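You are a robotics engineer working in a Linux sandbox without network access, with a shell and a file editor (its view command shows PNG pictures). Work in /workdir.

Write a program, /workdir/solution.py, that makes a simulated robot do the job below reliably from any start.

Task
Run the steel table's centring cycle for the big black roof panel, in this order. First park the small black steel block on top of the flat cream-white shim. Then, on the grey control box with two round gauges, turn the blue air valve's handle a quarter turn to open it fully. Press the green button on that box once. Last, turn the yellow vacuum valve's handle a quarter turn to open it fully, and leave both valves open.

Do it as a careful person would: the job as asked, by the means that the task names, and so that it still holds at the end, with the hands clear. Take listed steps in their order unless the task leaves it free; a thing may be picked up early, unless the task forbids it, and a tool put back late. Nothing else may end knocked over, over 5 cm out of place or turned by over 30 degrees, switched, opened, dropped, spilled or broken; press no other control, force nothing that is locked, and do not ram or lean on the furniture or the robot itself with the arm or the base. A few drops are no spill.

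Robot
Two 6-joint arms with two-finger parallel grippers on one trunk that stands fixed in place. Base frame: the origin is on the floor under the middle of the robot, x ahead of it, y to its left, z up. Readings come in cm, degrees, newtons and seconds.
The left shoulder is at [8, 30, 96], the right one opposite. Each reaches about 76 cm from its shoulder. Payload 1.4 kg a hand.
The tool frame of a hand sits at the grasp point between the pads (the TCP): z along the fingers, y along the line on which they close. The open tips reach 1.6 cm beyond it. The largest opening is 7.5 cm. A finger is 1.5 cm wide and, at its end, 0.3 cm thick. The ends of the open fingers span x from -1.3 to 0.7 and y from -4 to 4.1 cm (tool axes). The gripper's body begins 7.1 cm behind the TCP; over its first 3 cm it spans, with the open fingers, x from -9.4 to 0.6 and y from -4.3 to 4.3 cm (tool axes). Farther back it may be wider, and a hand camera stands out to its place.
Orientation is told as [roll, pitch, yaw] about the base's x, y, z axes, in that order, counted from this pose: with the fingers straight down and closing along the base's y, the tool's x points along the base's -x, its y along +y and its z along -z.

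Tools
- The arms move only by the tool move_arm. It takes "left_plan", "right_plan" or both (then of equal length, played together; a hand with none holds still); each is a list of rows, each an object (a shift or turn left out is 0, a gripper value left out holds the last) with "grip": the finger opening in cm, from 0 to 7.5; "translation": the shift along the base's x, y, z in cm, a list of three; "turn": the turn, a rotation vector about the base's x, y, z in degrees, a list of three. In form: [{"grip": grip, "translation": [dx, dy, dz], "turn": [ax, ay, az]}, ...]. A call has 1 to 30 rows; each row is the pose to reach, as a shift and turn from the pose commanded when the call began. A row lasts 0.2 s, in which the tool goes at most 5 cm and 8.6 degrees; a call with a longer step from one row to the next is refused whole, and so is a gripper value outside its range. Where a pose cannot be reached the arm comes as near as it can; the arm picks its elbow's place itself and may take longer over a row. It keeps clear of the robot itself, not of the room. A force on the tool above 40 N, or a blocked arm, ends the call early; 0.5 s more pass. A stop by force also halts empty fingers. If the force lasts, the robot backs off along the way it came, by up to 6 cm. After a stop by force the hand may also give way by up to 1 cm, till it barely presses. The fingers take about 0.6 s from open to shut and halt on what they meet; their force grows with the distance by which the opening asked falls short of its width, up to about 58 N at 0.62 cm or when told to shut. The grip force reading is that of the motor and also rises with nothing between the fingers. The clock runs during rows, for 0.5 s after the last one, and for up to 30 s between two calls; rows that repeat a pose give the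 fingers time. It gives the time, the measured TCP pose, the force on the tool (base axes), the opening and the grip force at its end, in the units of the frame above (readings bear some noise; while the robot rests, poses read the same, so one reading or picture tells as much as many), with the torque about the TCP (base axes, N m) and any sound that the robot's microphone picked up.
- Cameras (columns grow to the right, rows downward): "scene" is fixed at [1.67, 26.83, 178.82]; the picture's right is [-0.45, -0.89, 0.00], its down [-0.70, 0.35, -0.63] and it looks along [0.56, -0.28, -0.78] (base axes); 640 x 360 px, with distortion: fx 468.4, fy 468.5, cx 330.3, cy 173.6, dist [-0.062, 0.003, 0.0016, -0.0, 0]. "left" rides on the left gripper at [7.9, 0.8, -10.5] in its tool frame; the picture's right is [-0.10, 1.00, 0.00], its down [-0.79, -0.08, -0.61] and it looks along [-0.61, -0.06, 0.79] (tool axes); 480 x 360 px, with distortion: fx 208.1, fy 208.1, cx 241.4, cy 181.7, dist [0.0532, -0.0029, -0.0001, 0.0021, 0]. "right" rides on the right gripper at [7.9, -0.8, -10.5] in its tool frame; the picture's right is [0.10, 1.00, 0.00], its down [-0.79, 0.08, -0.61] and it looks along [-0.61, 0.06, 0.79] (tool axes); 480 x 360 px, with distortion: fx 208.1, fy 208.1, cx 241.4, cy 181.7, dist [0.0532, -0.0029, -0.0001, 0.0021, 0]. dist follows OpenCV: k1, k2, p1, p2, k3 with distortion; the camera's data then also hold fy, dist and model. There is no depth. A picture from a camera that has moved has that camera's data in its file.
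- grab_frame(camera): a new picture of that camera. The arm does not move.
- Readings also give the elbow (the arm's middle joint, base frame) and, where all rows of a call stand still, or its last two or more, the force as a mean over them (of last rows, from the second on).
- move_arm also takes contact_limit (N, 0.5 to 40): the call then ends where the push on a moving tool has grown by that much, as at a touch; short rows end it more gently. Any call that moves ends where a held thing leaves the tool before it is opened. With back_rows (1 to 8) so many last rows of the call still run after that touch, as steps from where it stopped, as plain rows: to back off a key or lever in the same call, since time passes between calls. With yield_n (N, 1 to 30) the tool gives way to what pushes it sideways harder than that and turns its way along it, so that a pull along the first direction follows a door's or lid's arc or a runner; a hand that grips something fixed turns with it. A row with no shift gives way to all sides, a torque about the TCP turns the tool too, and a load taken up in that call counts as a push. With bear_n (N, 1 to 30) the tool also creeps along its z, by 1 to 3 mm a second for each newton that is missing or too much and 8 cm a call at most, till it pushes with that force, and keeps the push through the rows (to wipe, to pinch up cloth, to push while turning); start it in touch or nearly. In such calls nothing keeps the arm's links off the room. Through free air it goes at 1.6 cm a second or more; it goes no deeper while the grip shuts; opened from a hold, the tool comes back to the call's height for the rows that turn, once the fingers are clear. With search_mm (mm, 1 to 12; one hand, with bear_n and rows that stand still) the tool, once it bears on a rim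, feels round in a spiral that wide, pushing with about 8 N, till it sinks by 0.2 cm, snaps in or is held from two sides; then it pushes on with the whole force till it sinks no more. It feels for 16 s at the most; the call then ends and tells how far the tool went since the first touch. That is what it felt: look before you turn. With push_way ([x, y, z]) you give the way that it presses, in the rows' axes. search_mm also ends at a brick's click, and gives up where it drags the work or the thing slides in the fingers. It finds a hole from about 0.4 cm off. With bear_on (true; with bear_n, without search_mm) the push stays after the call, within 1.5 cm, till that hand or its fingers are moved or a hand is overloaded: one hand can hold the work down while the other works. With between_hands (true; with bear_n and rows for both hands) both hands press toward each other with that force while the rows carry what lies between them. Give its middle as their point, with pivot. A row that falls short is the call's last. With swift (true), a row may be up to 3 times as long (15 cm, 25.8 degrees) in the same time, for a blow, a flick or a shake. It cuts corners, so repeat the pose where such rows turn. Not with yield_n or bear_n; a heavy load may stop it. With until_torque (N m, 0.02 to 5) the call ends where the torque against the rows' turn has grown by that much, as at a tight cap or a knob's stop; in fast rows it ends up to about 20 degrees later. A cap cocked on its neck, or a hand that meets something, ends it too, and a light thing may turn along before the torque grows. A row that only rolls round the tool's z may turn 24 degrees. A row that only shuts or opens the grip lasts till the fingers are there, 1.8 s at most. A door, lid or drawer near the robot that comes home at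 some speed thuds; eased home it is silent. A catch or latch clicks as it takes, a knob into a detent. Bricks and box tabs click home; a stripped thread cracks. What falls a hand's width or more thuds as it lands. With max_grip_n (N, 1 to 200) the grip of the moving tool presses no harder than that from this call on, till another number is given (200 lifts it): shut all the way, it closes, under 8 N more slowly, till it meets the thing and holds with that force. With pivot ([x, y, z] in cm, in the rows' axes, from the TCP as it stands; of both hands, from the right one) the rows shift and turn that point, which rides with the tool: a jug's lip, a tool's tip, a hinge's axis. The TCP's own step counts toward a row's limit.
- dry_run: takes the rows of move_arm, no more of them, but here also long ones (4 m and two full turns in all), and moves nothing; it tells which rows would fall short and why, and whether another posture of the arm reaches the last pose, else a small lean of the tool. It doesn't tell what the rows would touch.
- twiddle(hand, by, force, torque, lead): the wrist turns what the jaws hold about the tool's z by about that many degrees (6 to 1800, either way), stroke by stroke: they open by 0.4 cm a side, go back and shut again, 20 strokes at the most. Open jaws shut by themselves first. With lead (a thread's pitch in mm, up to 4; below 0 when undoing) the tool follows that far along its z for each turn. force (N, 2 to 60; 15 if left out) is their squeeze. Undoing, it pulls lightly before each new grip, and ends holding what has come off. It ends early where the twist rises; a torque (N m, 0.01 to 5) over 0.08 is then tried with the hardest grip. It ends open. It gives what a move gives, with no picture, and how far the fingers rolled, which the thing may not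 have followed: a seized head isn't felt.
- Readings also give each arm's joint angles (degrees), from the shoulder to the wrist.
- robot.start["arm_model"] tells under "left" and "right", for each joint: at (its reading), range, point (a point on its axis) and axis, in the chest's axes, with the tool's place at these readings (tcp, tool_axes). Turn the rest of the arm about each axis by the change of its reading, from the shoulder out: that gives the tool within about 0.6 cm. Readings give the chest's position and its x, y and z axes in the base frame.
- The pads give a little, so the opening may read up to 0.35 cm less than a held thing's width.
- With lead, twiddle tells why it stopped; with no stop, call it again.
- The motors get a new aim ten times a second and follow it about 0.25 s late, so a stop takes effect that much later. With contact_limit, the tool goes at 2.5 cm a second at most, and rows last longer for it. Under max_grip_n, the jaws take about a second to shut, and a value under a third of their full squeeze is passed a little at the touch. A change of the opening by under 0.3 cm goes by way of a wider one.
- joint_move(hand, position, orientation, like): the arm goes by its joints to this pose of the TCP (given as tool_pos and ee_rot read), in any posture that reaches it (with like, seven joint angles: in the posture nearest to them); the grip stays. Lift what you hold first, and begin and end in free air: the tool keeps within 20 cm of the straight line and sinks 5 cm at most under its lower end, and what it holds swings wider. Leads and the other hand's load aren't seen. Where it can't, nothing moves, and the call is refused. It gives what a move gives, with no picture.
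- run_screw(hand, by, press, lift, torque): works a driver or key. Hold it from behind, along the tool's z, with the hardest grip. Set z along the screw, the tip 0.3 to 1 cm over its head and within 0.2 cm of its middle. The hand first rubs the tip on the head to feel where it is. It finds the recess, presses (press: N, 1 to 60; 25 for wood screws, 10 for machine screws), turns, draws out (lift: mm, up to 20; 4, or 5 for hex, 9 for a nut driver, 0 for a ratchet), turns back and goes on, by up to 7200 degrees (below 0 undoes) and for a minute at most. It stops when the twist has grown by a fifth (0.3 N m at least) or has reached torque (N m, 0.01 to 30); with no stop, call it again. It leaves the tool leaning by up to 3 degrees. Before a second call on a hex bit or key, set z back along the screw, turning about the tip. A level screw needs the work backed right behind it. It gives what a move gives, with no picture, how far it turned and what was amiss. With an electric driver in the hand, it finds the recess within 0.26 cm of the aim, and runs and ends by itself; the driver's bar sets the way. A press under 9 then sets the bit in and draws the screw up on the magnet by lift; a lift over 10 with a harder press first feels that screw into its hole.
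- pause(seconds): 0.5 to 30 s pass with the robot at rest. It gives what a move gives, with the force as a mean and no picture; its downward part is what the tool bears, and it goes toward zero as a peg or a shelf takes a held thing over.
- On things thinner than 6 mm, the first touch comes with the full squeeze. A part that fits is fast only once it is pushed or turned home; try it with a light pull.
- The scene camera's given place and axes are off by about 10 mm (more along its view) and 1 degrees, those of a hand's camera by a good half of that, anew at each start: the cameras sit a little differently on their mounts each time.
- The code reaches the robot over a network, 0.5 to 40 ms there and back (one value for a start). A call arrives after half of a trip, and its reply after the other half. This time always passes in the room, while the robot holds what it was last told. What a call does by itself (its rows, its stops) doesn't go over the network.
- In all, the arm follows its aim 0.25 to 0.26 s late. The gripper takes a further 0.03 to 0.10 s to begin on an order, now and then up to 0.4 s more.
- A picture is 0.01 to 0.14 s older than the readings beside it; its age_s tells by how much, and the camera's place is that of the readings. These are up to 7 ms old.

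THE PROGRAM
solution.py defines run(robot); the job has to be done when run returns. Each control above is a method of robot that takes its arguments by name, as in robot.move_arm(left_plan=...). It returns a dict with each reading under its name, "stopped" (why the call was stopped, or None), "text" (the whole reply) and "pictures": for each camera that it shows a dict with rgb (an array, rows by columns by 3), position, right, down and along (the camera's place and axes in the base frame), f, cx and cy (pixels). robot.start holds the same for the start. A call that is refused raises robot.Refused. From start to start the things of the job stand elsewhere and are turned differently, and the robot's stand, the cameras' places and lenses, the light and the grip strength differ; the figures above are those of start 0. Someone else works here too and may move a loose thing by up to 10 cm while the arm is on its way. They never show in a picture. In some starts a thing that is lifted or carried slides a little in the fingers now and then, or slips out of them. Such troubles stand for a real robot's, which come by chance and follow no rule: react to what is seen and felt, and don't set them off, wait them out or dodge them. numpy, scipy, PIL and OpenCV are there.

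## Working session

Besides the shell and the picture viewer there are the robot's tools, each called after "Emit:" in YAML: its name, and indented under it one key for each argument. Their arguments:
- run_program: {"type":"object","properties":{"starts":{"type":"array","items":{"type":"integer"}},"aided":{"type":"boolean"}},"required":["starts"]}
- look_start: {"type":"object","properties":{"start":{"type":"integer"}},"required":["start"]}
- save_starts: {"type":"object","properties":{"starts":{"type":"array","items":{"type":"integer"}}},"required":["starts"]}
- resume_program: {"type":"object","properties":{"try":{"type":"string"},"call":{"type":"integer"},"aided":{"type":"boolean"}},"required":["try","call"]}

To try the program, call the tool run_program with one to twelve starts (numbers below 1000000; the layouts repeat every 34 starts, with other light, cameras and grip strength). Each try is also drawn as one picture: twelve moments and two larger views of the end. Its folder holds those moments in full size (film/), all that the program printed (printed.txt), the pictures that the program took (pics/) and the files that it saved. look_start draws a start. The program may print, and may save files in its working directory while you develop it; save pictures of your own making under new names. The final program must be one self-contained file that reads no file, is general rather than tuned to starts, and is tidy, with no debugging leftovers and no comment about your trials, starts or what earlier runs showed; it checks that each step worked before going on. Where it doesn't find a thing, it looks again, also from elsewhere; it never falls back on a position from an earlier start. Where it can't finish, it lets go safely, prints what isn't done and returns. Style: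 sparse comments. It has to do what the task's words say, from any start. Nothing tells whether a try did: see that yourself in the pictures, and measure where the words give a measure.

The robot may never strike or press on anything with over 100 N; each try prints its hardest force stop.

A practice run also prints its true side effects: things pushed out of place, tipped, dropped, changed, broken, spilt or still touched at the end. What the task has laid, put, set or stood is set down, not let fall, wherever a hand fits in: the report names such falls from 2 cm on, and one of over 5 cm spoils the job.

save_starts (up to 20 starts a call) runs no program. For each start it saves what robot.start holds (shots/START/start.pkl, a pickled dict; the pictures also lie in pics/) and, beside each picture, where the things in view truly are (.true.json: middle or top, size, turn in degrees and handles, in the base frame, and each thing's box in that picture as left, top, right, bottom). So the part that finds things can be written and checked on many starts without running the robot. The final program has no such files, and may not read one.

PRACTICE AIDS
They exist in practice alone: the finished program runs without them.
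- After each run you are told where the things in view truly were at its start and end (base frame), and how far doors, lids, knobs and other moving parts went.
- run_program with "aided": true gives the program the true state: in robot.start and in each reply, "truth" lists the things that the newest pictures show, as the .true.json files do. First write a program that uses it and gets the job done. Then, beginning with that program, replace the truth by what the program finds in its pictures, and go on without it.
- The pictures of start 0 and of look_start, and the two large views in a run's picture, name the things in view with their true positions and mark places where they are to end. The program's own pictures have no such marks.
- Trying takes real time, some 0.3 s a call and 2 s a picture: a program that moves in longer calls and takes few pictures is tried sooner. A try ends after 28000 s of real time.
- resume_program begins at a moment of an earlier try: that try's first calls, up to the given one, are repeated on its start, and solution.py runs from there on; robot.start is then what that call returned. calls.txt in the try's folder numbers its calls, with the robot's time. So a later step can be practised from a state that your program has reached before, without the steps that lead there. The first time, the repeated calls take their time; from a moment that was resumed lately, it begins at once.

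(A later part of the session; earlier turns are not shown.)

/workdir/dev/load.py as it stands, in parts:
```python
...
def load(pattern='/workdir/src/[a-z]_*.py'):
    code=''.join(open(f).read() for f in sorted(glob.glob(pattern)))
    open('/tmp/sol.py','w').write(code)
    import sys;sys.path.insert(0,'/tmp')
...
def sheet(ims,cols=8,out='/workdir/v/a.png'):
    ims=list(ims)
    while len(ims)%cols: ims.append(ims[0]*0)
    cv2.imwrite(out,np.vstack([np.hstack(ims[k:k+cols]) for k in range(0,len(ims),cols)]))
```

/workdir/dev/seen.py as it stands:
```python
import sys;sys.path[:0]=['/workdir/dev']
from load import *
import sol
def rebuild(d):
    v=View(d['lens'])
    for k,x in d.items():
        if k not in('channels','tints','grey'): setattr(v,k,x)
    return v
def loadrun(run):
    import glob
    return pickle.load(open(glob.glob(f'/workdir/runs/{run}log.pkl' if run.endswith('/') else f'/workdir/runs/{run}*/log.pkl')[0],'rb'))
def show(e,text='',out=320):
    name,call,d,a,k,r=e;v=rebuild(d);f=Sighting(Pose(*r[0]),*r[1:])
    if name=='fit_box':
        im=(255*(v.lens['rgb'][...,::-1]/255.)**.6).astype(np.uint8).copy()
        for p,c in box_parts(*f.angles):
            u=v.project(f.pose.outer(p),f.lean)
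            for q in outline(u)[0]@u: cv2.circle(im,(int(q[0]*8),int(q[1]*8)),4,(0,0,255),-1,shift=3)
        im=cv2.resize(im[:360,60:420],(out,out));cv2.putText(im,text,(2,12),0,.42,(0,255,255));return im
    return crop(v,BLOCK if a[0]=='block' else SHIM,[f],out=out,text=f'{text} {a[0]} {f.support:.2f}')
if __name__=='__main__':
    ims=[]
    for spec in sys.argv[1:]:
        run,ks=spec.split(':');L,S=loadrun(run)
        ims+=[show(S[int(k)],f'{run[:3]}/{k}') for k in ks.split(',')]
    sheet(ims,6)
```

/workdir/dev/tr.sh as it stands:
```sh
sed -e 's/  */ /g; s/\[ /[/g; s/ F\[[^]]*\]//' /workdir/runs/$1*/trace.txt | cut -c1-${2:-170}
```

```bash
cd /workdir && cat > dev/sum.py <<'E'
import sys,glob,os,re,pickle,numpy as np
def wr(d,p): return (d+p/2)%p-p/2
for pat in sys.argv[1:]:
  for f in sorted(glob.glob(f'/workdir/runs/{pat}*'),key=lambda f:(f.split('_')[0],int(f.split('start')[1]))):
    L,S=pickle.load(open(f+'/log.pkl','rb'));tr=open(f+'/trace.txt').read();T={};T0={};lift=tilt=0;F=0;heard=[];jump=[];last={}
    for k,(n,kw,r) in enumerate(L):
        for t in r.get('truth',[]):
            T[t['name']]=t;T0.setdefault(t['name'],t)
            if 'yaw' in t and t['name']!='setting block' or t['name']=='setting block' and t['centre'][2]<91.3 and last.get(t['name'],t)['centre'][2]<91.3:
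                d=np.hypot(*np.subtract(t['centre'],last.get(t['name'],t)['centre'])[:2])
                if d>.75: jump.append(f"{t['name'].split()[-1]}#{k}:{d:.1f}")
            last[t['name']]=t
        b=T.get('setting block')
        if b: lift=max(lift,b['centre'][2]-91.25);tilt=max(tilt,b['tilt'])
        if n=='move_arm':
            side='left' if 'left_plan' in kw else 'right';F=max(F,np.linalg.norm(r[side+'_force']))
        if r.get('heard') and n!='grab_frame': heard.append(f"{r['heard']}#{k}")
    o=os.path.basename(f).replace('start','')
    if 'nylon shim' in T and 'setting block' in T:
        b,s=T['setting block'],T['nylon shim'];a=np.radians(s['yaw']);d=np.subtract(b['centre'],s['centre'])
        o+=f" miss({d[0]*np.cos(a)+d[1]*np.sin(a):.1f},{-d[0]*np.sin(a)+d[1]*np.cos(a):.1f}) z{b['centre'][2]} yaw{wr(b['yaw']-s['yaw'],180):.0f} lift{lift:.1f} tilt{tilt}"
    o+=' '+' '.join(f"{m[0][0]}{m[1]}/{m[2]}{'' if m[3]=='True' else 'R'}" for m in re.findall(r'< plan (\w+) .*yaw=(\d+), tilt=(\d+)\), \S+ (\w+)',tr))
    o+=' insp'+','.join(f"{m[0][0]}({float(m[1]):.1f},{float(m[2]):.1f})" for m in re.findall(r'< inspect (\w+) miss \S+ \[ *(\S+) +(\S+)',tr))
    sup=lambda n:' '.join(f'{e[5][3]:.2f}'[1:] for e in S if e[0]=='sight_again' and e[3][0]==n)
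    o+=f" B[{sup('block')}] S[{sup('shim')}] push{[m[0] for m in re.findall('< push_handle (.)',tr)]} F{F:.0f}".replace("'",'')
    o+=' ang'+'/'.join(f"{T[n]['now']:.0f}" for n in('air valve','vacuum valve') if n in T)
    print(o,*heard,*jump,*re.findall(r'^! .*',tr,re.M))
E
python3 dev/sum.py 012 011_start27 011_start28 011_start31; sh dev/tr.sh 012_start10 150 | grep -v 'TRUTH \(green\|red\|white\|gauge\|air\|vac\|cent\)' | sed -n '/> pick/,/< inspect/p'
```

```text
012_10 miss(0.1,-0.1) z92.0 yaw-32 lift4.5 tilt5 r0/50 r0/50 inspT(0.2,-0.1) B[.53 .56 .66 .70 .59] S[.62 .65] push[T, T] F17 ang90/90 click#70
012_13 miss(-0.0,-0.6) z92.0 yaw54 lift4.0 tilt4 r0/50 inspT(0.1,0.7) B[.67 .60 .67 .37 .50] S[.74 .76] push[T, T] F17 ang90/90 click#74
012_30 miss(0.3,0.3) z92.0 yaw77 lift4.3 tilt5 l0/52 l0/50 inspT(-0.2,-0.4) B[.68 .64 .54 .72 .65] S[.70 .63] push[T, T] F16 ang90/90 click#63
012_36 miss(0.2,0.5) z92.0 yaw48 lift3.7 tilt5 r0/44 r0/44 inspT(0.1,0.4) B[.67 .61 .65 .71 .56] S[.78 .51] push[T, T] F18 ang90/90 click#64
011_27 miss(0.2,0.5) z92.0 yaw-49 lift4.2 tilt4 r90/50 insp B[] S[] push[T, T] F20 ang90/90 click#63
011_28 miss(0.2,-0.2) z92.0 yaw-1 lift4.5 tilt3 r0/30 insp B[] S[] push[T, T] F16 ang90/90 click#62
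011_31 miss(0.1,-0.2) z92.0 yaw-22 lift4.3 tilt3 r90/30 insp B[] S[] push[T, T] F15 ang90/90 click#62
> pick right 
 #6 r t31 pos[58.16 -16.95 105.29] lag[0.28 -0.07 -0.29] rot[0.2 0. -0.2] sl6.7 o7.51 
 #7 r t32 pos[58.38 -16.87 100. ] lag[0.06 -0.15 -0.5 ] rot[0.1 0.1 -0.2] sl9.8 o7.51 
 see 12 block [61.84 -15.99 90.5 ] 197.8 lean [-1.56 2.46 -0.3 ] [] 0.53
 see 13 block [61.82 -15.97 90.52] 18.3 lean [-1.46 2.47 0.03] [] 0.52
 see 14 block [61.8 -15.97 90.53] 18.3 lean [-1.39 2.49 0.03] [] 0.52
 see 15 block [61.43 -15.65 91.25] 28.9 lean [-0.7 3.67 0.09] [] 0.3
 #9 r t42 pos[60.63 -16.29 96.18] lag[0.35 0.03 -0.28] rot[0.2 -0.2 0.3] sl9.2 o4.99 
 see 16 block [61.71 -15.84 90.6 ] 197.1 lean [-1.2 3.18 0.12] [] 0.56
 #11 r t45 pos[61.34 -15.98 93.01] lag[-0.08 -0.16 -0.82] rot[-0.1 0.5 0. ] sl10.5 o4.99 
 #12 r t46 pos[60.96 -16.14 92.13] lag[-0.14 -0.19 -0.33] rot[0.1 0.1 0.1] sl11.0 o4.99 
 TRUTH setting block ([61.7, -16.2, 91.3], -161.0, 0)
 #13 r t48 pos[61.07 -16.26 92.14] lag[-0.25 -0.07 -0.34] rot[0.2 0.4 0.3] sl11.0 o2.92 
 see 17 block [62.33 -15.78 90.53] 17.2 lean [-2.09 3.38 -0.71] [] 0.66
< hold [0.73 0. 1.6 ] -> [0.5 0. 1.88]
< pick Hold(foot=array([0.5 , 0. , 1.88]), yaw=0, tilt=50)
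> carry right 
 TRUTH setting block ([60.6, -16.5, 92.3], -161.0, 5)
 #15 r t50 pos[60.06 -16.54 93.4 ] lag[1.01 0.28 2.84] rot[1.2 -4.3 -0.1] sl9.0 o2.92 
 TRUTH setting block ([60.7, -16.4, 92.9], -161.0, 5)
 #16 r t51 pos[60.09 -16.54 94.01] lag[0.98 0.28 3.07] rot[1.2 -4.4 -0.1] sl8.6 o2.92 
 TRUTH setting block ([60.8, -16.4, 93.9], -161.0, 5)
 #17 r t52 pos[60.17 -16.48 94.99] lag[0.9 0.22 2.93] rot[1.2 -4.3 -0.1] sl8.2 o2.92 
 TRUTH setting block ([62.9, 6.8, 95.8], -141.0, 3)
 #18 r t57 pos[62.12 6.91 97.22] lag[0.37 0.68 1.6 ] rot[1.7 -2.7 0.6] sl0.7 o2.92 
 TRUTH setting block ([62.8, 6.7, 93.4], -141.0, 1)
 #19 r t58 pos[61.98 6.85 94.9 ] lag[0.51 0.74 3.08] rot[2.7 -4.1 0.6] sl1.0 o2.92 
 TRUTH setting block ([62.8, 6.8, 94.1], -141.0, 2)
 #20 r t59 pos[62.04 6.91 95.54] lag[0.45 0.68 2.79] rot[2.3 -3.6 0.5] sl0.9 o2.92 
 see 18 block [63.2 7.95 93.91] 38.1 lean [-2.92 5.75 1.19] [] 0.7
< hold [0.5 0. 1.88] -> [0.36 0. 2.07]
 see 19 shim [63.4 10.1 90.87] 68.9 lean [-3.14 1.18 -0.06] [] 0.62
> set_down right 
 TRUTH setting block ([62.9, 7.9, 95.2], -140.0, 3)
 #22 r t63 pos[62.24 8.11 96.65] lag[0.38 0.61 1.68] rot[1.9 -2.6 0.1] sl0.2 o2.92 
 TRUTH setting block ([62.3, 8.5, 94.0], -140.0, 2)
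 #23 r t64 pos[61.6 8.7 95.48] lag[0.54 0.75 2.85] rot[2.8 -3.8 0. ] sl0.2 o2.92 
 TRUTH setting block ([62.4, 8.5, 94.5], -140.0, 2)
 #24 r t65 pos[61.7 8.77 96.05] lag[0.44 0.71 2.28] rot[2.4 -3.2 0. ] sl0.2 o2.92 
 TRUTH setting block ([62.3, 8.5, 93.7], -140.0, 2)
 #25 r t66 pos[61.59 8.73 95.19] lag[0.5 0.74 3.14] rot[2.9 -3.8 0. ] sl0.2 o2.92 
 #26 r t67 pos[61.62 8.76 95.32] lag[0.48 0.71 3.01] rot[2.8 -3.8 0. ] sl0.2 o2.92 
 TRUTH setting block ([62.7, 8.9, 93.8], -140.0, 3)
 #27 r t68 pos[62.13 9.15 95.44] lag[0.4 0.61 1.78] rot[2.1 -2.8 0. ] sl0.2 o2.92 
 TRUTH setting block ([63.2, 9.2, 92.1], -140.0, 4)
 TRUTH nylon shim ([63.1, 9.1, 90.4], 72.0, 0)
 #28 r t72 pos[62.48 9.4 93.49] lag[-0.2 -0.19 -1.18] rot[-0.9 1.2 0.2] sl0.4 o2.92 
 TRUTH setting block ([63.2, 9.2, 92.0], -140.0, 0)
 #29 r t74 pos[62.31 9.28 93.36] lag[-0.03 -0.07 -0.65] rot[-0.6 0.7 0.2] sl0.3 o5.0 
 TRUTH setting block ([63.1, 9.2, 92.0], -142.0, 0)
 TRUTH nylon shim ([63.0, 9.1, 90.4], 70.0, 0)
 #30 r t76 pos[60.87 8.08 96.39] lag[-0.22 -0.19 0.82] rot[0.1 -0.3 0.2] sl0.8 o5.0 
 #31 r t77 pos[59.67 7.16 99.12] lag[-0.04 -0.08 1.09] rot[0.4 -1. 0.1] sl0.8 o7.48 
< set_down None
< carry True
> inspect right
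 see 20 block [63.53 9.95 91.61] 38.4 lean [-1.67 1.95 0.17] [] 0.59
 see 21 shim [63.63 9.72 90.61] 70.7 lean [-3.05 1.81 -0.64] [] 0.65
< inspect True miss 0.21 [0.24 -0.05 0. ]
```

Emit:
run_program:
  starts: [103,105,106,107,108,109,110,111]
  aided: true

```text
start 103: the program ran to its end; ended at 157 s after 92 calls; force stops 0; side effects: none; picture: runs/013_start103/film.png
truly, at the start (base frame, cm): setting block middle [57.3, -17.5, 91.2], turned 36.0 degrees; nylon shim middle [56.3, -4.3, 90.4], turned 40.0 degrees; air valve middle [58.6, 23.5, 98.7], turned to 0.0 degrees (shut 0.0, open 90.0); green centre button middle [49.5, 25.0, 96.9], slid to -0.0 (shut 0.0, open 0.4); vacuum valve middle [58.6, 14.0, 98.7], turned to 0.0 degrees (shut 0.0, open 90.0); red release button middle [49.5, 20.0, 96.9], slid to -0.0 (shut 0.0, open 0.4); white feed button middle [49.5, 15.0, 96.9], slid to -0.0 (shut 0.0, open 0.4); centring pusher middle [79.7, -32.3, 94.3], slid to 0.0 (shut 0.0, open 4.5); brass air union middle [74.7, -8.0, 90.9], turned 0.0 degrees
truly, at the end (base frame, cm): setting block middle [56.5, -4.2, 92.0], turned 40.0 degrees; nylon shim middle [56.3, -4.3, 90.4], turned 40.0 degrees; air valve middle [60.5, 21.6, 98.7], turned to 90.0 degrees (shut 0.0, open 90.0); green centre button middle [49.5, 25.0, 96.9], slid to -0.0 (shut 0.0, open 0.4); vacuum valve middle [60.5, 12.1, 98.7], turned to 90.0 degrees (shut 0.0, open 90.0); red release button middle [49.5, 20.0, 96.9], slid to -0.0 (shut 0.0, open 0.4); white feed button middle [49.5, 15.0, 96.9], slid to -0.0 (shut 0.0, open 0.4); gauge needle middle [67.7, 23.2, 98.0], turned to 247.5 degrees (shut 0.0, open 270.0)
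truly, parts that move: air valve turns from 0 (shut) to 90 (open) degrees: 0 at the start, 0 to 90 on the way, 90 at the end; green centre button slides from 0 (shut) to 4 (open) mm: -0 at the start, -0 to 4 on the way, -0 at the end; vacuum valve turns from 0 (shut) to 90 (open) degrees: 0 at the start, 0 to 90 on the way, 90 at the end; red release button slides from 0 (shut) to 4 (open) mm: -0 at the start, -0 to -0 on the way, -0 at the end; white feed button slides from 0 (shut) to 4 (open) mm: -0 at the start, -0 to -0 on the way, -0 at the end; centring pusher slides from 0 (shut) to 45 (open) mm: 0 at the start, 0 to 0 on the way, 0 at the end; gauge needle turns from 0 (shut) to 270 (open) degrees: 0 at the start, 0 to 247.5 on the way, 247.5 at the end
Done: the block is on the shim, the green button was pressed and both valves are open.

start 105: the program ran to its end; ended at 155 s after 90 calls; force stops 0; side effects: none; picture: runs/013_start105/film.png
truly, at the start (base frame, cm): setting block middle [59.6, -20.0, 91.2], turned 79.0 degrees; nylon shim middle [47.8, -5.8, 90.4], turned 27.0 degrees; air valve middle [58.6, 23.5, 98.7], turned to 0.0 degrees (shut 0.0, open 90.0); green centre button middle [49.5, 25.0, 96.9], slid to -0.0 (shut 0.0, open 0.4); vacuum valve middle [58.6, 14.0, 98.7], turned to 0.0 degrees (shut 0.0, open 90.0); red release button middle [49.5, 20.0, 96.9], slid to -0.0 (shut 0.0, open 0.4); white feed button middle [49.5, 15.0, 96.9], slid to -0.0 (shut 0.0, open 0.4); brass air union middle [62.0, -14.8, 90.9], turned 0.0 degrees; centring pusher middle [79.7, -32.3, 94.3], slid to 0.0 (shut 0.0, open 4.5); gauge needle middle [67.4, 13.6, 98.0], turned to 0.0 degrees (shut 0.0, open 270.0)
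truly, at the end (base frame, cm): setting block middle [47.5, -6.0, 92.0], turned 152.0 degrees; nylon shim middle [47.8, -5.8, 90.4], turned 27.0 degrees; air valve middle [60.5, 21.6, 98.7], turned to 90.0 degrees (shut 0.0, open 90.0); green centre button middle [49.5, 25.0, 96.9], slid to -0.0 (shut 0.0, open 0.4); vacuum valve middle [60.5, 12.1, 98.7], turned to 90.0 degrees (shut 0.0, open 90.0); red release button middle [49.5, 20.0, 96.9], slid to -0.0 (shut 0.0, open 0.4); white feed button middle [49.5, 15.0, 96.9], slid to -0.0 (shut 0.0, open 0.4); brass air union middle [62.0, -14.8, 90.9], turned 0.0 degrees; gauge needle middle [67.7, 23.2, 98.0], turned to 247.5 degrees (shut 0.0, open 270.0); gauge needle middle [68.6, 12.4, 98.0], turned to 180.0 degrees (shut 0.0, open 270.0)
truly, parts that move: air valve turns from 0 (shut) to 90 (open) degrees: 0 at the start, 0 to 90 on the way, 90 at the end; green centre button slides from 0 (shut) to 4 (open) mm: -0 at the start, -0 to 4 on the way, -0 at the end; vacuum valve turns from 0 (shut) to 90 (open) degrees: 0 at the start, 0 to 90 on the way, 90 at the end; red release button slides from 0 (shut) to 4 (open) mm: -0 at the start, -0 to -0 on the way, -0 at the end; white feed button slides from 0 (shut) to 4 (open) mm: -0 at the start, -0 to -0 on the way, -0 at the end; centring pusher slides from 0 (shut) to 45 (open) mm: 0 at the start, 0 to 0 on the way, 0 at the end; gauge needle turns from 0 (shut) to 270 (open) degrees: 0 at the start, 0 to 0 on the way, 0 at the end; gauge needle turns from 0 (shut) to 270 (open) degrees: 0 at the start, 0 to 247.5 on the way, 247.5 at the end
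Done: the block is on the shim, the green button was pressed and both valves are open.

start 106: the program ran to its end; ended at 159 s after 93 calls; force stops 0; side effects: none; picture: runs/013_start106/film.png
truly, at the start (base frame, cm): setting block middle [53.1, -22.6, 91.2], turned -53.0 degrees; nylon shim middle [58.5, -3.1, 90.4], turned -114.0 degrees; air valve middle [58.6, 23.5, 98.7], turned to 0.0 degrees (shut 0.0, open 90.0); green centre button middle [49.5, 25.0, 96.9], slid to -0.0 (shut 0.0, open 0.4); vacuum valve middle [58.6, 14.0, 98.7], turned to 0.0 degrees (shut 0.0, open 90.0); red release button middle [49.5, 20.0, 96.9], slid to -0.0 (shut 0.0, open 0.4); white feed button middle [49.5, 15.0, 96.9], slid to -0.0 (shut 0.0, open 0.4); brass air union middle [62.0, -12.8, 90.9], turned 0.0 degrees; gauge needle middle [67.4, 24.6, 98.0], turned to 0.0 degrees (shut 0.0, open 270.0); centring pusher middle [79.7, -32.3, 94.3], slid to 0.0 (shut 0.0, open 4.5); gauge needle middle [67.4, 13.6, 98.0], turned to 0.0 degrees (shut 0.0, open 270.0)
truly, at the end (base frame, cm): setting block middle [58.4, -2.7, 92.0], turned -83.0 degrees; nylon shim middle [58.6, -3.1, 90.4], turned -114.0 degrees; air valve middle [60.5, 21.6, 98.7], turned to 90.0 degrees (shut 0.0, open 90.0); green centre button middle [49.5, 25.0, 96.9], slid to -0.0 (shut 0.0, open 0.4); vacuum valve middle [60.5, 12.1, 98.7], turned to 90.0 degrees (shut 0.0, open 90.0); red release button middle [49.5, 20.0, 96.9], slid to -0.0 (shut 0.0, open 0.4); white feed button middle [49.5, 15.0, 96.9], slid to -0.0 (shut 0.0, open 0.4); gauge needle middle [67.7, 23.2, 98.0], turned to 247.5 degrees (shut 0.0, open 270.0); brass air union middle [62.0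, -12.8, 90.9], turned 0.0 degrees; gauge needle middle [68.6, 12.4, 98.0], turned to 180.0 degrees (shut 0.0, open 270.0)
truly, parts that move: air valve turns from 0 (shut) to 90 (open) degrees: 0 at the start, 0 to 90 on the way, 90 at the end; green centre button slides from 0 (shut) to 4 (open) mm: -0 at the start, -0 to 4 on the way, -0 at the end; vacuum valve turns from 0 (shut) to 90 (open) degrees: 0 at the start, 0 to 90 on the way, 90 at the end; red release button slides from 0 (shut) to 4 (open) mm: -0 at the start, -0 to -0 on the way, -0 at the end; white feed button slides from 0 (shut) to 4 (open) mm: -0 at the start, -0 to -0 on the way, -0 at the end; gauge needle turns from 0 (shut) to 270 (open) degrees: 0 at the start, 0 to 247.5 on the way, 247.5 at the end; centring pusher slides from 0 (shut) to 45 (open) mm: 0 at the start, 0 to 0 on the way, 0 at the end; gauge needle turns from 0 (shut) to 270 (open) degrees: 0 at the start, 0 to 180 on the way, 180 at the end
Done: the block is on the shim, the green button was pressed and both valves are open.

start 107: the program ran to its end; ended at 160 s after 92 calls; force stops 0; side effects: none; picture: runs/013_start107/film.png
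truly, at the start (base frame, cm): setting block middle [54.4, -20.5, 91.2], turned 124.0 degrees; nylon shim middle [64.8, -6.7, 90.4], turned -175.0 degrees; air valve middle [58.6, 23.5, 98.7], turned to 0.0 degrees (shut 0.0, open 90.0); green centre button middle [49.5, 25.0, 96.9], slid to -0.0 (shut 0.0, open 0.4); vacuum valve middle [58.6, 14.0, 98.7], turned to 0.0 degrees (shut 0.0, open 90.0); red release button middle [49.5, 20.0, 96.9], slid to -0.0 (shut 0.0, open 0.4); brass air union middle [62.0, -23.6, 90.9], turned 0.0 degrees; white feed button middle [49.5, 15.0, 96.9], slid to -0.0 (shut 0.0, open 0.4); gauge needle middle [67.4, 24.6, 98.0], turned to 0.0 degrees (shut 0.0, open 270.0); centring pusher middle [79.7, -32.3, 94.3], slid to 0.0 (shut 0.0, open 4.5); gauge needle middle [67.4, 13.6, 98.0], turned to 0.0 degrees (shut 0.0, open 270.0)
truly, at the end (base frame, cm): setting block middle [64.8, -6.6, 92.0], turned 118.0 degrees; nylon shim middle [64.8, -6.7, 90.4], turned -175.0 degrees; air valve middle [60.5, 21.6, 98.7], turned to 90.0 degrees (shut 0.0, open 90.0); green centre button middle [49.5, 25.0, 96.9], slid to -0.0 (shut 0.0, open 0.4); vacuum valve middle [60.5, 12.1, 98.7], turned to 90.0 degrees (shut 0.0, open 90.0); red release button middle [49.5, 20.0, 96.9], slid to -0.0 (shut 0.0, open 0.4); white feed button middle [49.5, 15.0, 96.9], slid to -0.0 (shut 0.0, open 0.4); brass air union middle [62.0, -23.6, 90.9], turned 0.0 degrees; gauge needle middle [67.7, 23.2, 98.0], turned to 247.5 degrees (shut 0.0, open 270.0); gauge needle middle [68.6, 12.4, 98.0], turned to 180.0 degrees (shut 0.0, open 270.0)
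truly, parts that move: air valve turns from 0 (shut) to 90 (open) degrees: 0 at the start, 0 to 90 on the way, 90 at the end; green centre button slides from 0 (shut) to 4 (open) mm: -0 at the start, -0 to 4 on the way, -0 at the end; vacuum valve turns from 0 (shut) to 90 (open) degrees: 0 at the start, 0 to 90 on the way, 90 at the end; red release button slides from 0 (shut) to 4 (open) mm: -0 at the start, -0 to -0 on the way, -0 at the end; white feed button slides from 0 (shut) to 4 (open) mm: -0 at the start, -0 to -0 on the way, -0 at the end; gauge needle turns from 0 (shut) to 270 (open) degrees: 0 at the start, 0 to 247.5 on the way, 247.5 at the end; centring pusher slides from 0 (shut) to 45 (open) mm: 0 at the start, 0 to 0 on the way, 0 at the end; gauge needle turns from 0 (shut) to 270 (open) degrees: 0 at the start, 0 to 180 on the way, 180 at the end
Done: the block is on the shim, the green button was pressed and both valves are open.

start 108: the program ran to its end; ended at 151 s after 88 calls; force stops 0; side effects: none; picture: runs/013_start108/film.png
truly, at the start (base frame, cm): setting block middle [54.8, -21.1, 91.2], turned 20.0 degrees; nylon shim middle [48.2, -24.2, 90.4], turned 67.0 degrees; air valve middle [58.6, 23.5, 98.7], turned to 0.0 degrees (shut 0.0, open 90.0); green centre button middle [49.5, 25.0, 96.9], slid to -0.0 (shut 0.0, open 0.4); vacuum valve middle [58.6, 14.0, 98.7], turned to 0.0 degrees (shut 0.0, open 90.0); red release button middle [49.5, 20.0, 96.9], slid to -0.0 (shut 0.0, open 0.4); brass air union middle [62.0, -23.8, 90.9], turned 0.0 degrees; white feed button middle [49.5, 15.0, 96.9], slid to -0.0 (shut 0.0, open 0.4); centring pusher middle [79.7, -32.3, 94.3], slid to 0.0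 (shut 0.0, open 4.5); gauge needle middle [67.4, 13.6, 98.0], turned to 0.0 degrees (shut 0.0, open 270.0)
truly, at the end (base frame, cm): setting block middle [48.2, -24.4, 92.0], turned 42.0 degrees; nylon shim middle [48.5, -24.2, 90.4], turned 67.0 degrees; air valve middle [60.5, 21.6, 98.7], turned to 90.0 degrees (shut 0.0, open 90.0); green centre button middle [49.5, 25.0, 96.9], slid to -0.0 (shut 0.0, open 0.4); vacuum valve middle [60.5, 12.1, 98.7], turned to 90.0 degrees (shut 0.0, open 90.0); red release button middle [49.5, 20.0, 96.9], slid to -0.0 (shut 0.0, open 0.4); white feed button middle [49.5, 15.0, 96.9], slid to -0.0 (shut 0.0, open 0.4); brass air union middle [62.0, -23.8, 90.9], turned 0.0 degrees; gauge needle middle [67.7, 23.2, 98.0], turned to 247.5 degrees (shut 0.0, open 270.0); gauge needle middle [68.6, 12.4, 98.0], turned to 180.0 degrees (shut 0.0, open 270.0)
truly, parts that move: air valve turns from 0 (shut) to 90 (open) degrees: 0 at the start, 0 to 90 on the way, 90 at the end; green centre button slides from 0 (shut) to 4 (open) mm: -0 at the start, -0 to 4 on the way, -0 at the end; vacuum valve turns from 0 (shut) to 90 (open) degrees: 0 at the start, 0 to 90 on the way, 90 at the end; red release button slides from 0 (shut) to 4 (open) mm: -0 at the start, -0 to -0 on the way, -0 at the end; white feed button slides from 0 (shut) to 4 (open) mm: -0 at the start, -0 to -0 on the way, -0 at the end; centring pusher slides from 0 (shut) to 45 (open) mm: 0 at the start, 0 to 0 on the way, 0 at the end; gauge needle turns from 0 (shut) to 270 (open) degrees: 0 at the start, 0 to 0 on the way, 0 at the end; gauge needle turns from 0 (shut) to 270 (open) degrees: 0 at the start, 0 to 247.5 on the way, 247.5 at the end
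Done: the block is on the shim, the green button was pressed and both valves are open.

start 109: the program ran to its end; ended at 163 s after 95 calls; force stops 0; side effects: none; picture: runs/013_start109/film.png
truly, at the start (base frame, cm): setting block middle [63.1, -5.6, 91.2], turned -86.0 degrees; nylon shim middle [55.9, 2.0, 90.4], turned 28.0 degrees; air valve middle [58.6, 23.5, 98.7], turned to 0.0 degrees (shut 0.0, open 90.0); green centre button middle [49.5, 25.0, 96.9], slid to -0.0 (shut 0.0, open 0.4); vacuum valve middle [58.6, 14.0, 98.7], turned to 0.0 degrees (shut 0.0, open 90.0); red release button middle [49.5, 20.0, 96.9], slid to -0.0 (shut 0.0, open 0.4); white feed button middle [49.5, 15.0, 96.9], slid to -0.0 (shut 0.0, open 0.4); centring pusher middle [79.7, -32.3, 94.3], slid to 0.0 (shut 0.0, open 4.5); brass air union middle [76.6, -8.0, 90.9], turned 0.0 degrees
truly, at the end (base frame, cm): setting block middle [55.9, 2.1, 92.0], turned -31.0 degrees; nylon shim middle [56.3, 2.2, 90.4], turned 28.0 degrees; air valve middle [60.5, 21.6, 98.7], turned to 90.0 degrees (shut 0.0, open 90.0); green centre button middle [49.5, 25.0, 96.9], slid to -0.0 (shut 0.0, open 0.4); vacuum valve middle [60.5, 12.1, 98.7], turned to 90.0 degrees (shut 0.0, open 90.0); red release button middle [49.5, 20.0, 96.9], slid to -0.0 (shut 0.0, open 0.4); white feed button middle [49.5, 15.0, 96.9], slid to -0.0 (shut 0.0, open 0.4); gauge needle middle [67.7, 23.2, 98.0], turned to 247.5 degrees (shut 0.0, open 270.0)
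truly, parts that move: air valve turns from 0 (shut) to 90 (open) degrees: 0 at the start, 0 to 90 on the way, 90 at the end; green centre button slides from 0 (shut) to 4 (open) mm: -0 at the start, -0 to 4 on the way, -0 at the end; vacuum valve turns from 0 (shut) to 90 (open) degrees: 0 at the start, 0 to 90 on the way, 90 at the end; red release button slides from 0 (shut) to 4 (open) mm: -0 at the start, -0 to -0 on the way, -0 at the end; white feed button slides from 0 (shut) to 4 (open) mm: -0 at the start, -0 to -0 on the way, -0 at the end; centring pusher slides from 0 (shut) to 45 (open) mm: 0 at the start, 0 to 0 on the way, 0 at the end; gauge needle turns from 0 (shut) to 270 (open) degrees: 0 at the start, 0 to 247.5 on the way, 247.5 at the end; gauge needle turns from 0 (shut) to 270 (open) degrees: 0 at the start, 0 to 247.5 on the way, 247.5 at the end
Done: the block is on the shim, the green button was pressed and both valves are open.

start 110: the program ran to its end; ended at 1567 s after 295 calls; force stops 0; side effects: none; picture: runs/013_start110/film.png
truly, at the start (base frame, cm): setting block middle [54.8, 2.6, 91.2], turned -96.0 degrees; nylon shim middle [55.8, 10.0, 90.4], turned 66.0 degrees; air valve middle [63.6, 28.5, 98.7], turned to 0.0 degrees (shut 0.0, open 90.0); green centre button middle [54.5, 30.0, 96.9], slid to -0.0 (shut 0.0, open 0.4); vacuum valve middle [63.6, 19.0, 98.7], turned to 0.0 degrees (shut 0.0, open 90.0); red release button middle [54.5, 25.0, 96.9], slid to -0.0 (shut 0.0, open 0.4); white feed button middle [54.5, 20.0, 96.9], slid to -0.0 (shut 0.0, open 0.4); gauge needle middle [72.4, 29.6, 98.0], turned to 0.0 degrees (shut 0.0, open 270.0); gauge needle middle [72.4, 18.6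, 98.0], turned to 0.0 degrees (shut 0.0, open 270.0); brass air union middle [74.5, -3.0, 90.9], turned 0.0 degrees
truly, at the end (base frame, cm): setting block middle [56.1, 10.5, 92.0], turned -127.0 degrees; nylon shim middle [55.9, 10.1, 90.4], turned 66.0 degrees; air valve middle [63.6, 28.5, 98.7], turned to 0.0 degrees (shut 0.0, open 90.0); green centre button middle [54.5, 30.0, 96.9], slid to -0.0 (shut 0.0, open 0.4); vacuum valve middle [63.6, 19.0, 98.7], turned to 0.0 degrees (shut 0.0, open 90.0); red release button middle [54.5, 25.0, 96.9], slid to -0.0 (shut 0.0, open 0.4); white feed button middle [54.5, 20.0, 96.9], slid to -0.0 (shut 0.0, open 0.4); gauge needle middle [72.4, 29.6, 98.0], turned to 0.0 degrees (shut 0.0, open 270.0); gauge needle middle [72.4, 18.6, 98.0], turned to 0.0 degrees (shut 0.0, open 270.0)
truly, parts that move: air valve turns from 0 (shut) to 90 (open) degrees: 0 at the start, 0 to 0 on the way, 0 at the end; green centre button slides from 0 (shut) to 4 (open) mm: -0 at the start, -0 to -0 on the way, -0 at the end; vacuum valve turns from 0 (shut) to 90 (open) degrees: 0 at the start, 0 to 0 on the way, 0 at the end; red release button slides from 0 (shut) to 4 (open) mm: -0 at the start, -0 to -0 on the way, -0 at the end; white feed button slides from 0 (shut) to 4 (open) mm: -0 at the start, -0 to -0 on the way, -0 at the end; gauge needle turns from 0 (shut) to 270 (open) degrees: 0 at the start, 0 to 0 on the way, 0 at the end; gauge needle turns from 0 (shut) to 270 (open) degrees: 0 at the start, 0 to 0 on the way, 0 at the end; centring pusher slides from 0 (shut) to 45 (open) mm: 0 at the start, 0 to 0 on the way, 0 at the end
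Not done (the block would not stay on the shim): park the block on the shim; open the air valve; press the green button; open the vacuum valve

start 111: the program ran to its end; ended at 159 s after 90 calls; force stops 0; side effects: none; picture: runs/013_start111/film.png
truly, at the start (base frame, cm): setting block middle [55.4, -16.0, 91.2], turned 160.0 degrees; nylon shim middle [56.8, -7.5, 90.4], turned -75.0 degrees; air valve middle [58.6, 23.5, 98.7], turned to 0.0 degrees (shut 0.0, open 90.0); green centre button middle [49.5, 25.0, 96.9], slid to -0.0 (shut 0.0, open 0.4); vacuum valve middle [58.6, 14.0, 98.7], turned to 0.0 degrees (shut 0.0, open 90.0); red release button middle [49.5, 20.0, 96.9], slid to -0.0 (shut 0.0, open 0.4); white feed button middle [49.5, 15.0, 96.9], slid to -0.0 (shut 0.0, open 0.4); brass air union middle [62.0, -16.8, 90.9], turned 0.0 degrees; centring pusher middle [79.7, -32.3, 94.3], slid to 0.0 (shut 0.0, open 4.5)
truly, at the end (base frame, cm): setting block middle [57.0, -7.6, 92.0], turned -121.0 degrees; nylon shim middle [57.0, -7.4, 90.4], turned -74.0 degrees; air valve middle [60.5, 21.6, 98.7], turned to 90.0 degrees (shut 0.0, open 90.0); green centre button middle [49.5, 25.0, 96.9], slid to -0.0 (shut 0.0, open 0.4); vacuum valve middle [60.5, 12.1, 98.7], turned to 90.0 degrees (shut 0.0, open 90.0); red release button middle [49.5, 20.0, 96.9], slid to -0.0 (shut 0.0, open 0.4); white feed button middle [49.5, 15.0, 96.9], slid to -0.0 (shut 0.0, open 0.4); brass air union middle [62.0, -16.8, 90.9], turned 0.0 degrees; gauge needle middle [67.7, 23.2, 98.0], turned to 247.5 degrees (shut 0.0, open 270.0)
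truly, parts that move: air valve turns from 0 (shut) to 90 (open) degrees: 0 at the start, 0 to 90 on the way, 90 at the end; green centre button slides from 0 (shut) to 4 (open) mm: -0 at the start, -0 to 4 on the way, -0 at the end; vacuum valve turns from 0 (shut) to 90 (open) degrees: 0 at the start, 0 to 90 on the way, 90 at the end; red release button slides from 0 (shut) to 4 (open) mm: -0 at the start, -0 to -0 on the way, -0 at the end; white feed button slides from 0 (shut) to 4 (open) mm: -0 at the start, -0 to -0 on the way, -0 at the end; centring pusher slides from 0 (shut) to 45 (open) mm: 0 at the start, 0 to 0 on the way, 0 at the end; gauge needle turns from 0 (shut) to 270 (open) degrees: 0 at the start, 0 to 247.5 on the way, 247.5 at the end
Done: the block is on the shim, the green button was pressed and both valves are open.
```

```bash
cd /workdir; python3 dev/sum.py 013
```

```text
013_103 miss(0.2,-0.1) z92.0 yaw0 lift4.0 tilt3 r0/35 r0/40 inspT(0.2,-0.0) B[.74 .74 .57 .70 .71] S[.74 .46] push[T, T] F16 ang90/90 click#63
013_105 miss(-0.4,-0.0) z92.0 yaw-55 lift3.5 tilt2 r90/40 r90/30 inspT(-0.3,0.0) B[.71 .76 .65 .72 .62] S[.80 .51] push[T, T] F16 ang90/90 click#61
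013_106 miss(-0.3,-0.3) z92.0 yaw31 lift4.8 tilt4 r90/44 r90/44 inspT(0.4,0.2) B[.73 .73 .62 .70 .59] S[.79 .57] push[T, T] F16 ang90/90 click#62
013_107 miss(-0.0,-0.1) z92.0 yaw-67 lift4.5 tilt5 r90/47 r90/47 inspT(0.1,0.1) B[.71 .66 .62 .56 .64] S[.78 .58] push[T, T] F19 ang90/90 click#63
013_108 miss(-0.3,0.2) z92.0 yaw-25 lift3.5 tilt3 r0/30 r0/30 inspT(-0.2,0.2) B[.66 .67 .45 .74 .68] S[.74 .47] push[T, T] F16 ang90/90 click#59
013_109 miss(-0.4,0.1) z92.0 yaw-59 lift4.2 tilt5 r90/47 r90/47 inspT(-0.2,0.1) B[.71 .63 .67 .78 .64] S[.73 .56] push[T, T] F15 ang90/90 click#65
013_110 miss(0.4,-0.0) z92.0 yaw-13 lift3.2 tilt4 r0/47 r0/52 r0/50R r0/52R r0/52R r0/50R r0/50R r0/52R r0/50R r0/50R r0/50R r0/50R inspF(0.0,0.0),F(0.0,0.0) B[.75 .70 .68 .71 .30 .39 .19 .21 .21 .19 .19 .16 .20 .22 .20 .24 .21] S[.66] push[] F17 ang0/0
013_111 miss(0.2,-0.1) z92.0 yaw-47 lift3.8 tilt6 r0/40 inspT(-0.1,-0.1) B[.77 .77 .65 .78 .68] S[.73 .61] push[T, T] F17 ang90/90 click#60
```

```bash
cd /workdir && sh dev/tr.sh 013_start110 130 | grep -v 'TRUTH \(green\|red\|white\|gauge\|air\|vac\|cent\)' | sed -n '/> inspect/,$p' | head -36 | grep -v "see .* box"; cat > /tmp/x.py <<'E'
import sys;sys.path[:0]=['/workdir/dev']
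from seen import *
L,S=loadrun('013_start110')
ks=[k for k,e in enumerate(S) if e[0]=='sight_again' and e[3][0]=='block']
ims=[show(S[k],str(k)) for k in ks[4:7]]
ims+=[show(S[k],str(k)) for k in range(ks[5]+1,ks[6]) if S[k][0]=='sight_near'][:9]
sheet(ims,6)
E
python3 /tmp/x.py
```

```text
> inspect right
 see 21 block [56.44 11.28 91.44] 53.0 lean [0.49 -0.65 -0.63] [] 0.3
< inspect False miss 0.00 [0. 0. 0.]
 #31 r t87 pos[50.17 4.31 102.61] lag[0.14 -0.24 0.72] rot[0.3 -0.8 -0.2] sl0.8 o7.46 
> inspect right
 see 22 block [56.6 11.48 90.87] 53.9 lean [-0.39 2.02 -0.96] [] 0.39
< inspect False miss 0.00 [0. 0. 0.]
> survey block
 #33 r t88 pos[49.28 3.53 104.41] lag[-0.08 -0.31 0.59] rot[0. -0.5 -0.1] sl1.0 o7.46 
 #34 r t91 pos[32.36 -29.86 104.96] lag[-0.36 -0.14 0.04] rot[0.1 0.1 -0.2] sl15.0 o7.46 
 see 26 block [73.27 -4.24 88.87] 99.8 lean [0.49 -1.42 0.01] [] 0.31
 see 27 block [53.79 9.38 88.86] 50.5 lean [0.44 -1.45 0.01] [] 0.37
 see 28 block [74.92 5.89 88.95] 90.3 lean [0.52 -1.49 0.01] [] 0.19
 #36 r t104 pos[45.99 -11.69 112.27] lag[-0.15 0.36 -0.27] rot[-0.2 0.5 0.8] sl1.5 o7.46 
 see 29 block [50.14 -9.68 90.4 ] 90.9 lean [-0.1 2.23 -0.79] [] 0.27
 see 30 block [61.05 12.2 90.46] 179.3 lean [0.3 2.41 -0.94] [] 0.31
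 see 31 block [50.16 -5.01 90.47] 90.0 lean [0.07 1.97 -0.89] [] 0.26
 #38 r t113 pos[45.3 -11.98 114.25] lag[-0.16 0.32 -0.25] rot[-0.2 0.4 0.7] sl0.6 o7.46 
 see 32 block [61.03 12.3 90.4 ] 175.2 lean [0.29 2.35 -0.91] [] 0.3
 see 33 block [50.18 -9.19 90.5 ] 91.0 lean [-0.04 1.89 -0.75] [] 0.26
 see 34 block [71.16 13.17 90.3 ] 0.6 lean [0.71 1.32 -0.85] [] 0.29
 #40 r t124 pos[32.17 -29.9 105.09] lag[-0.17 -0.1 -0.09] rot[0.2 -0.3 -0.1] sl15.0 o7.46 
 #41 l t125 pos[39.95 25.9 111.92] lag[0.11 0.02 0.08] rot[0.2 -0. -0.4] sl6.4 o7.49 
 #43 l t130 pos[42.35 6.42 114.23] lag[-0.01 0.03 -0.23] rot[0.3 0.2 -0.2] sl0.6 o7.49 
 see 36 block [56.57 10.72 90.08] 56.0 lean [-0.84 -1.71 -1.69] [] 0.45
 see 37 block [49.46 1.04 90.01] 91.1 lean [-0.64 -0.78 -1.74] [] 0.28
 see 38 block [49.38 4.94 90.07] 90.9 lean [-0.33 -0.87 -1.77] [] 0.27
< survey None
< plan right (Hold(foot=array([0.92, 0. , 1.86]), yaw=0, tilt=52), 0, True) clutter [array([8.48, -30.89, 0.9 ])]
> pick right 
 #45 l t142 pos[32.25 29.98 104.97] lag[-0.25 0.02 0.03] rot[-0.2 0. -0.4] sl14.1 o7.49 
 #46 r t145 pos[54.16 7.2 105.45] lag[-0.13 0.32 -0.45] rot[-0.3 0.5 0.7] sl0.8 o7.46 
```

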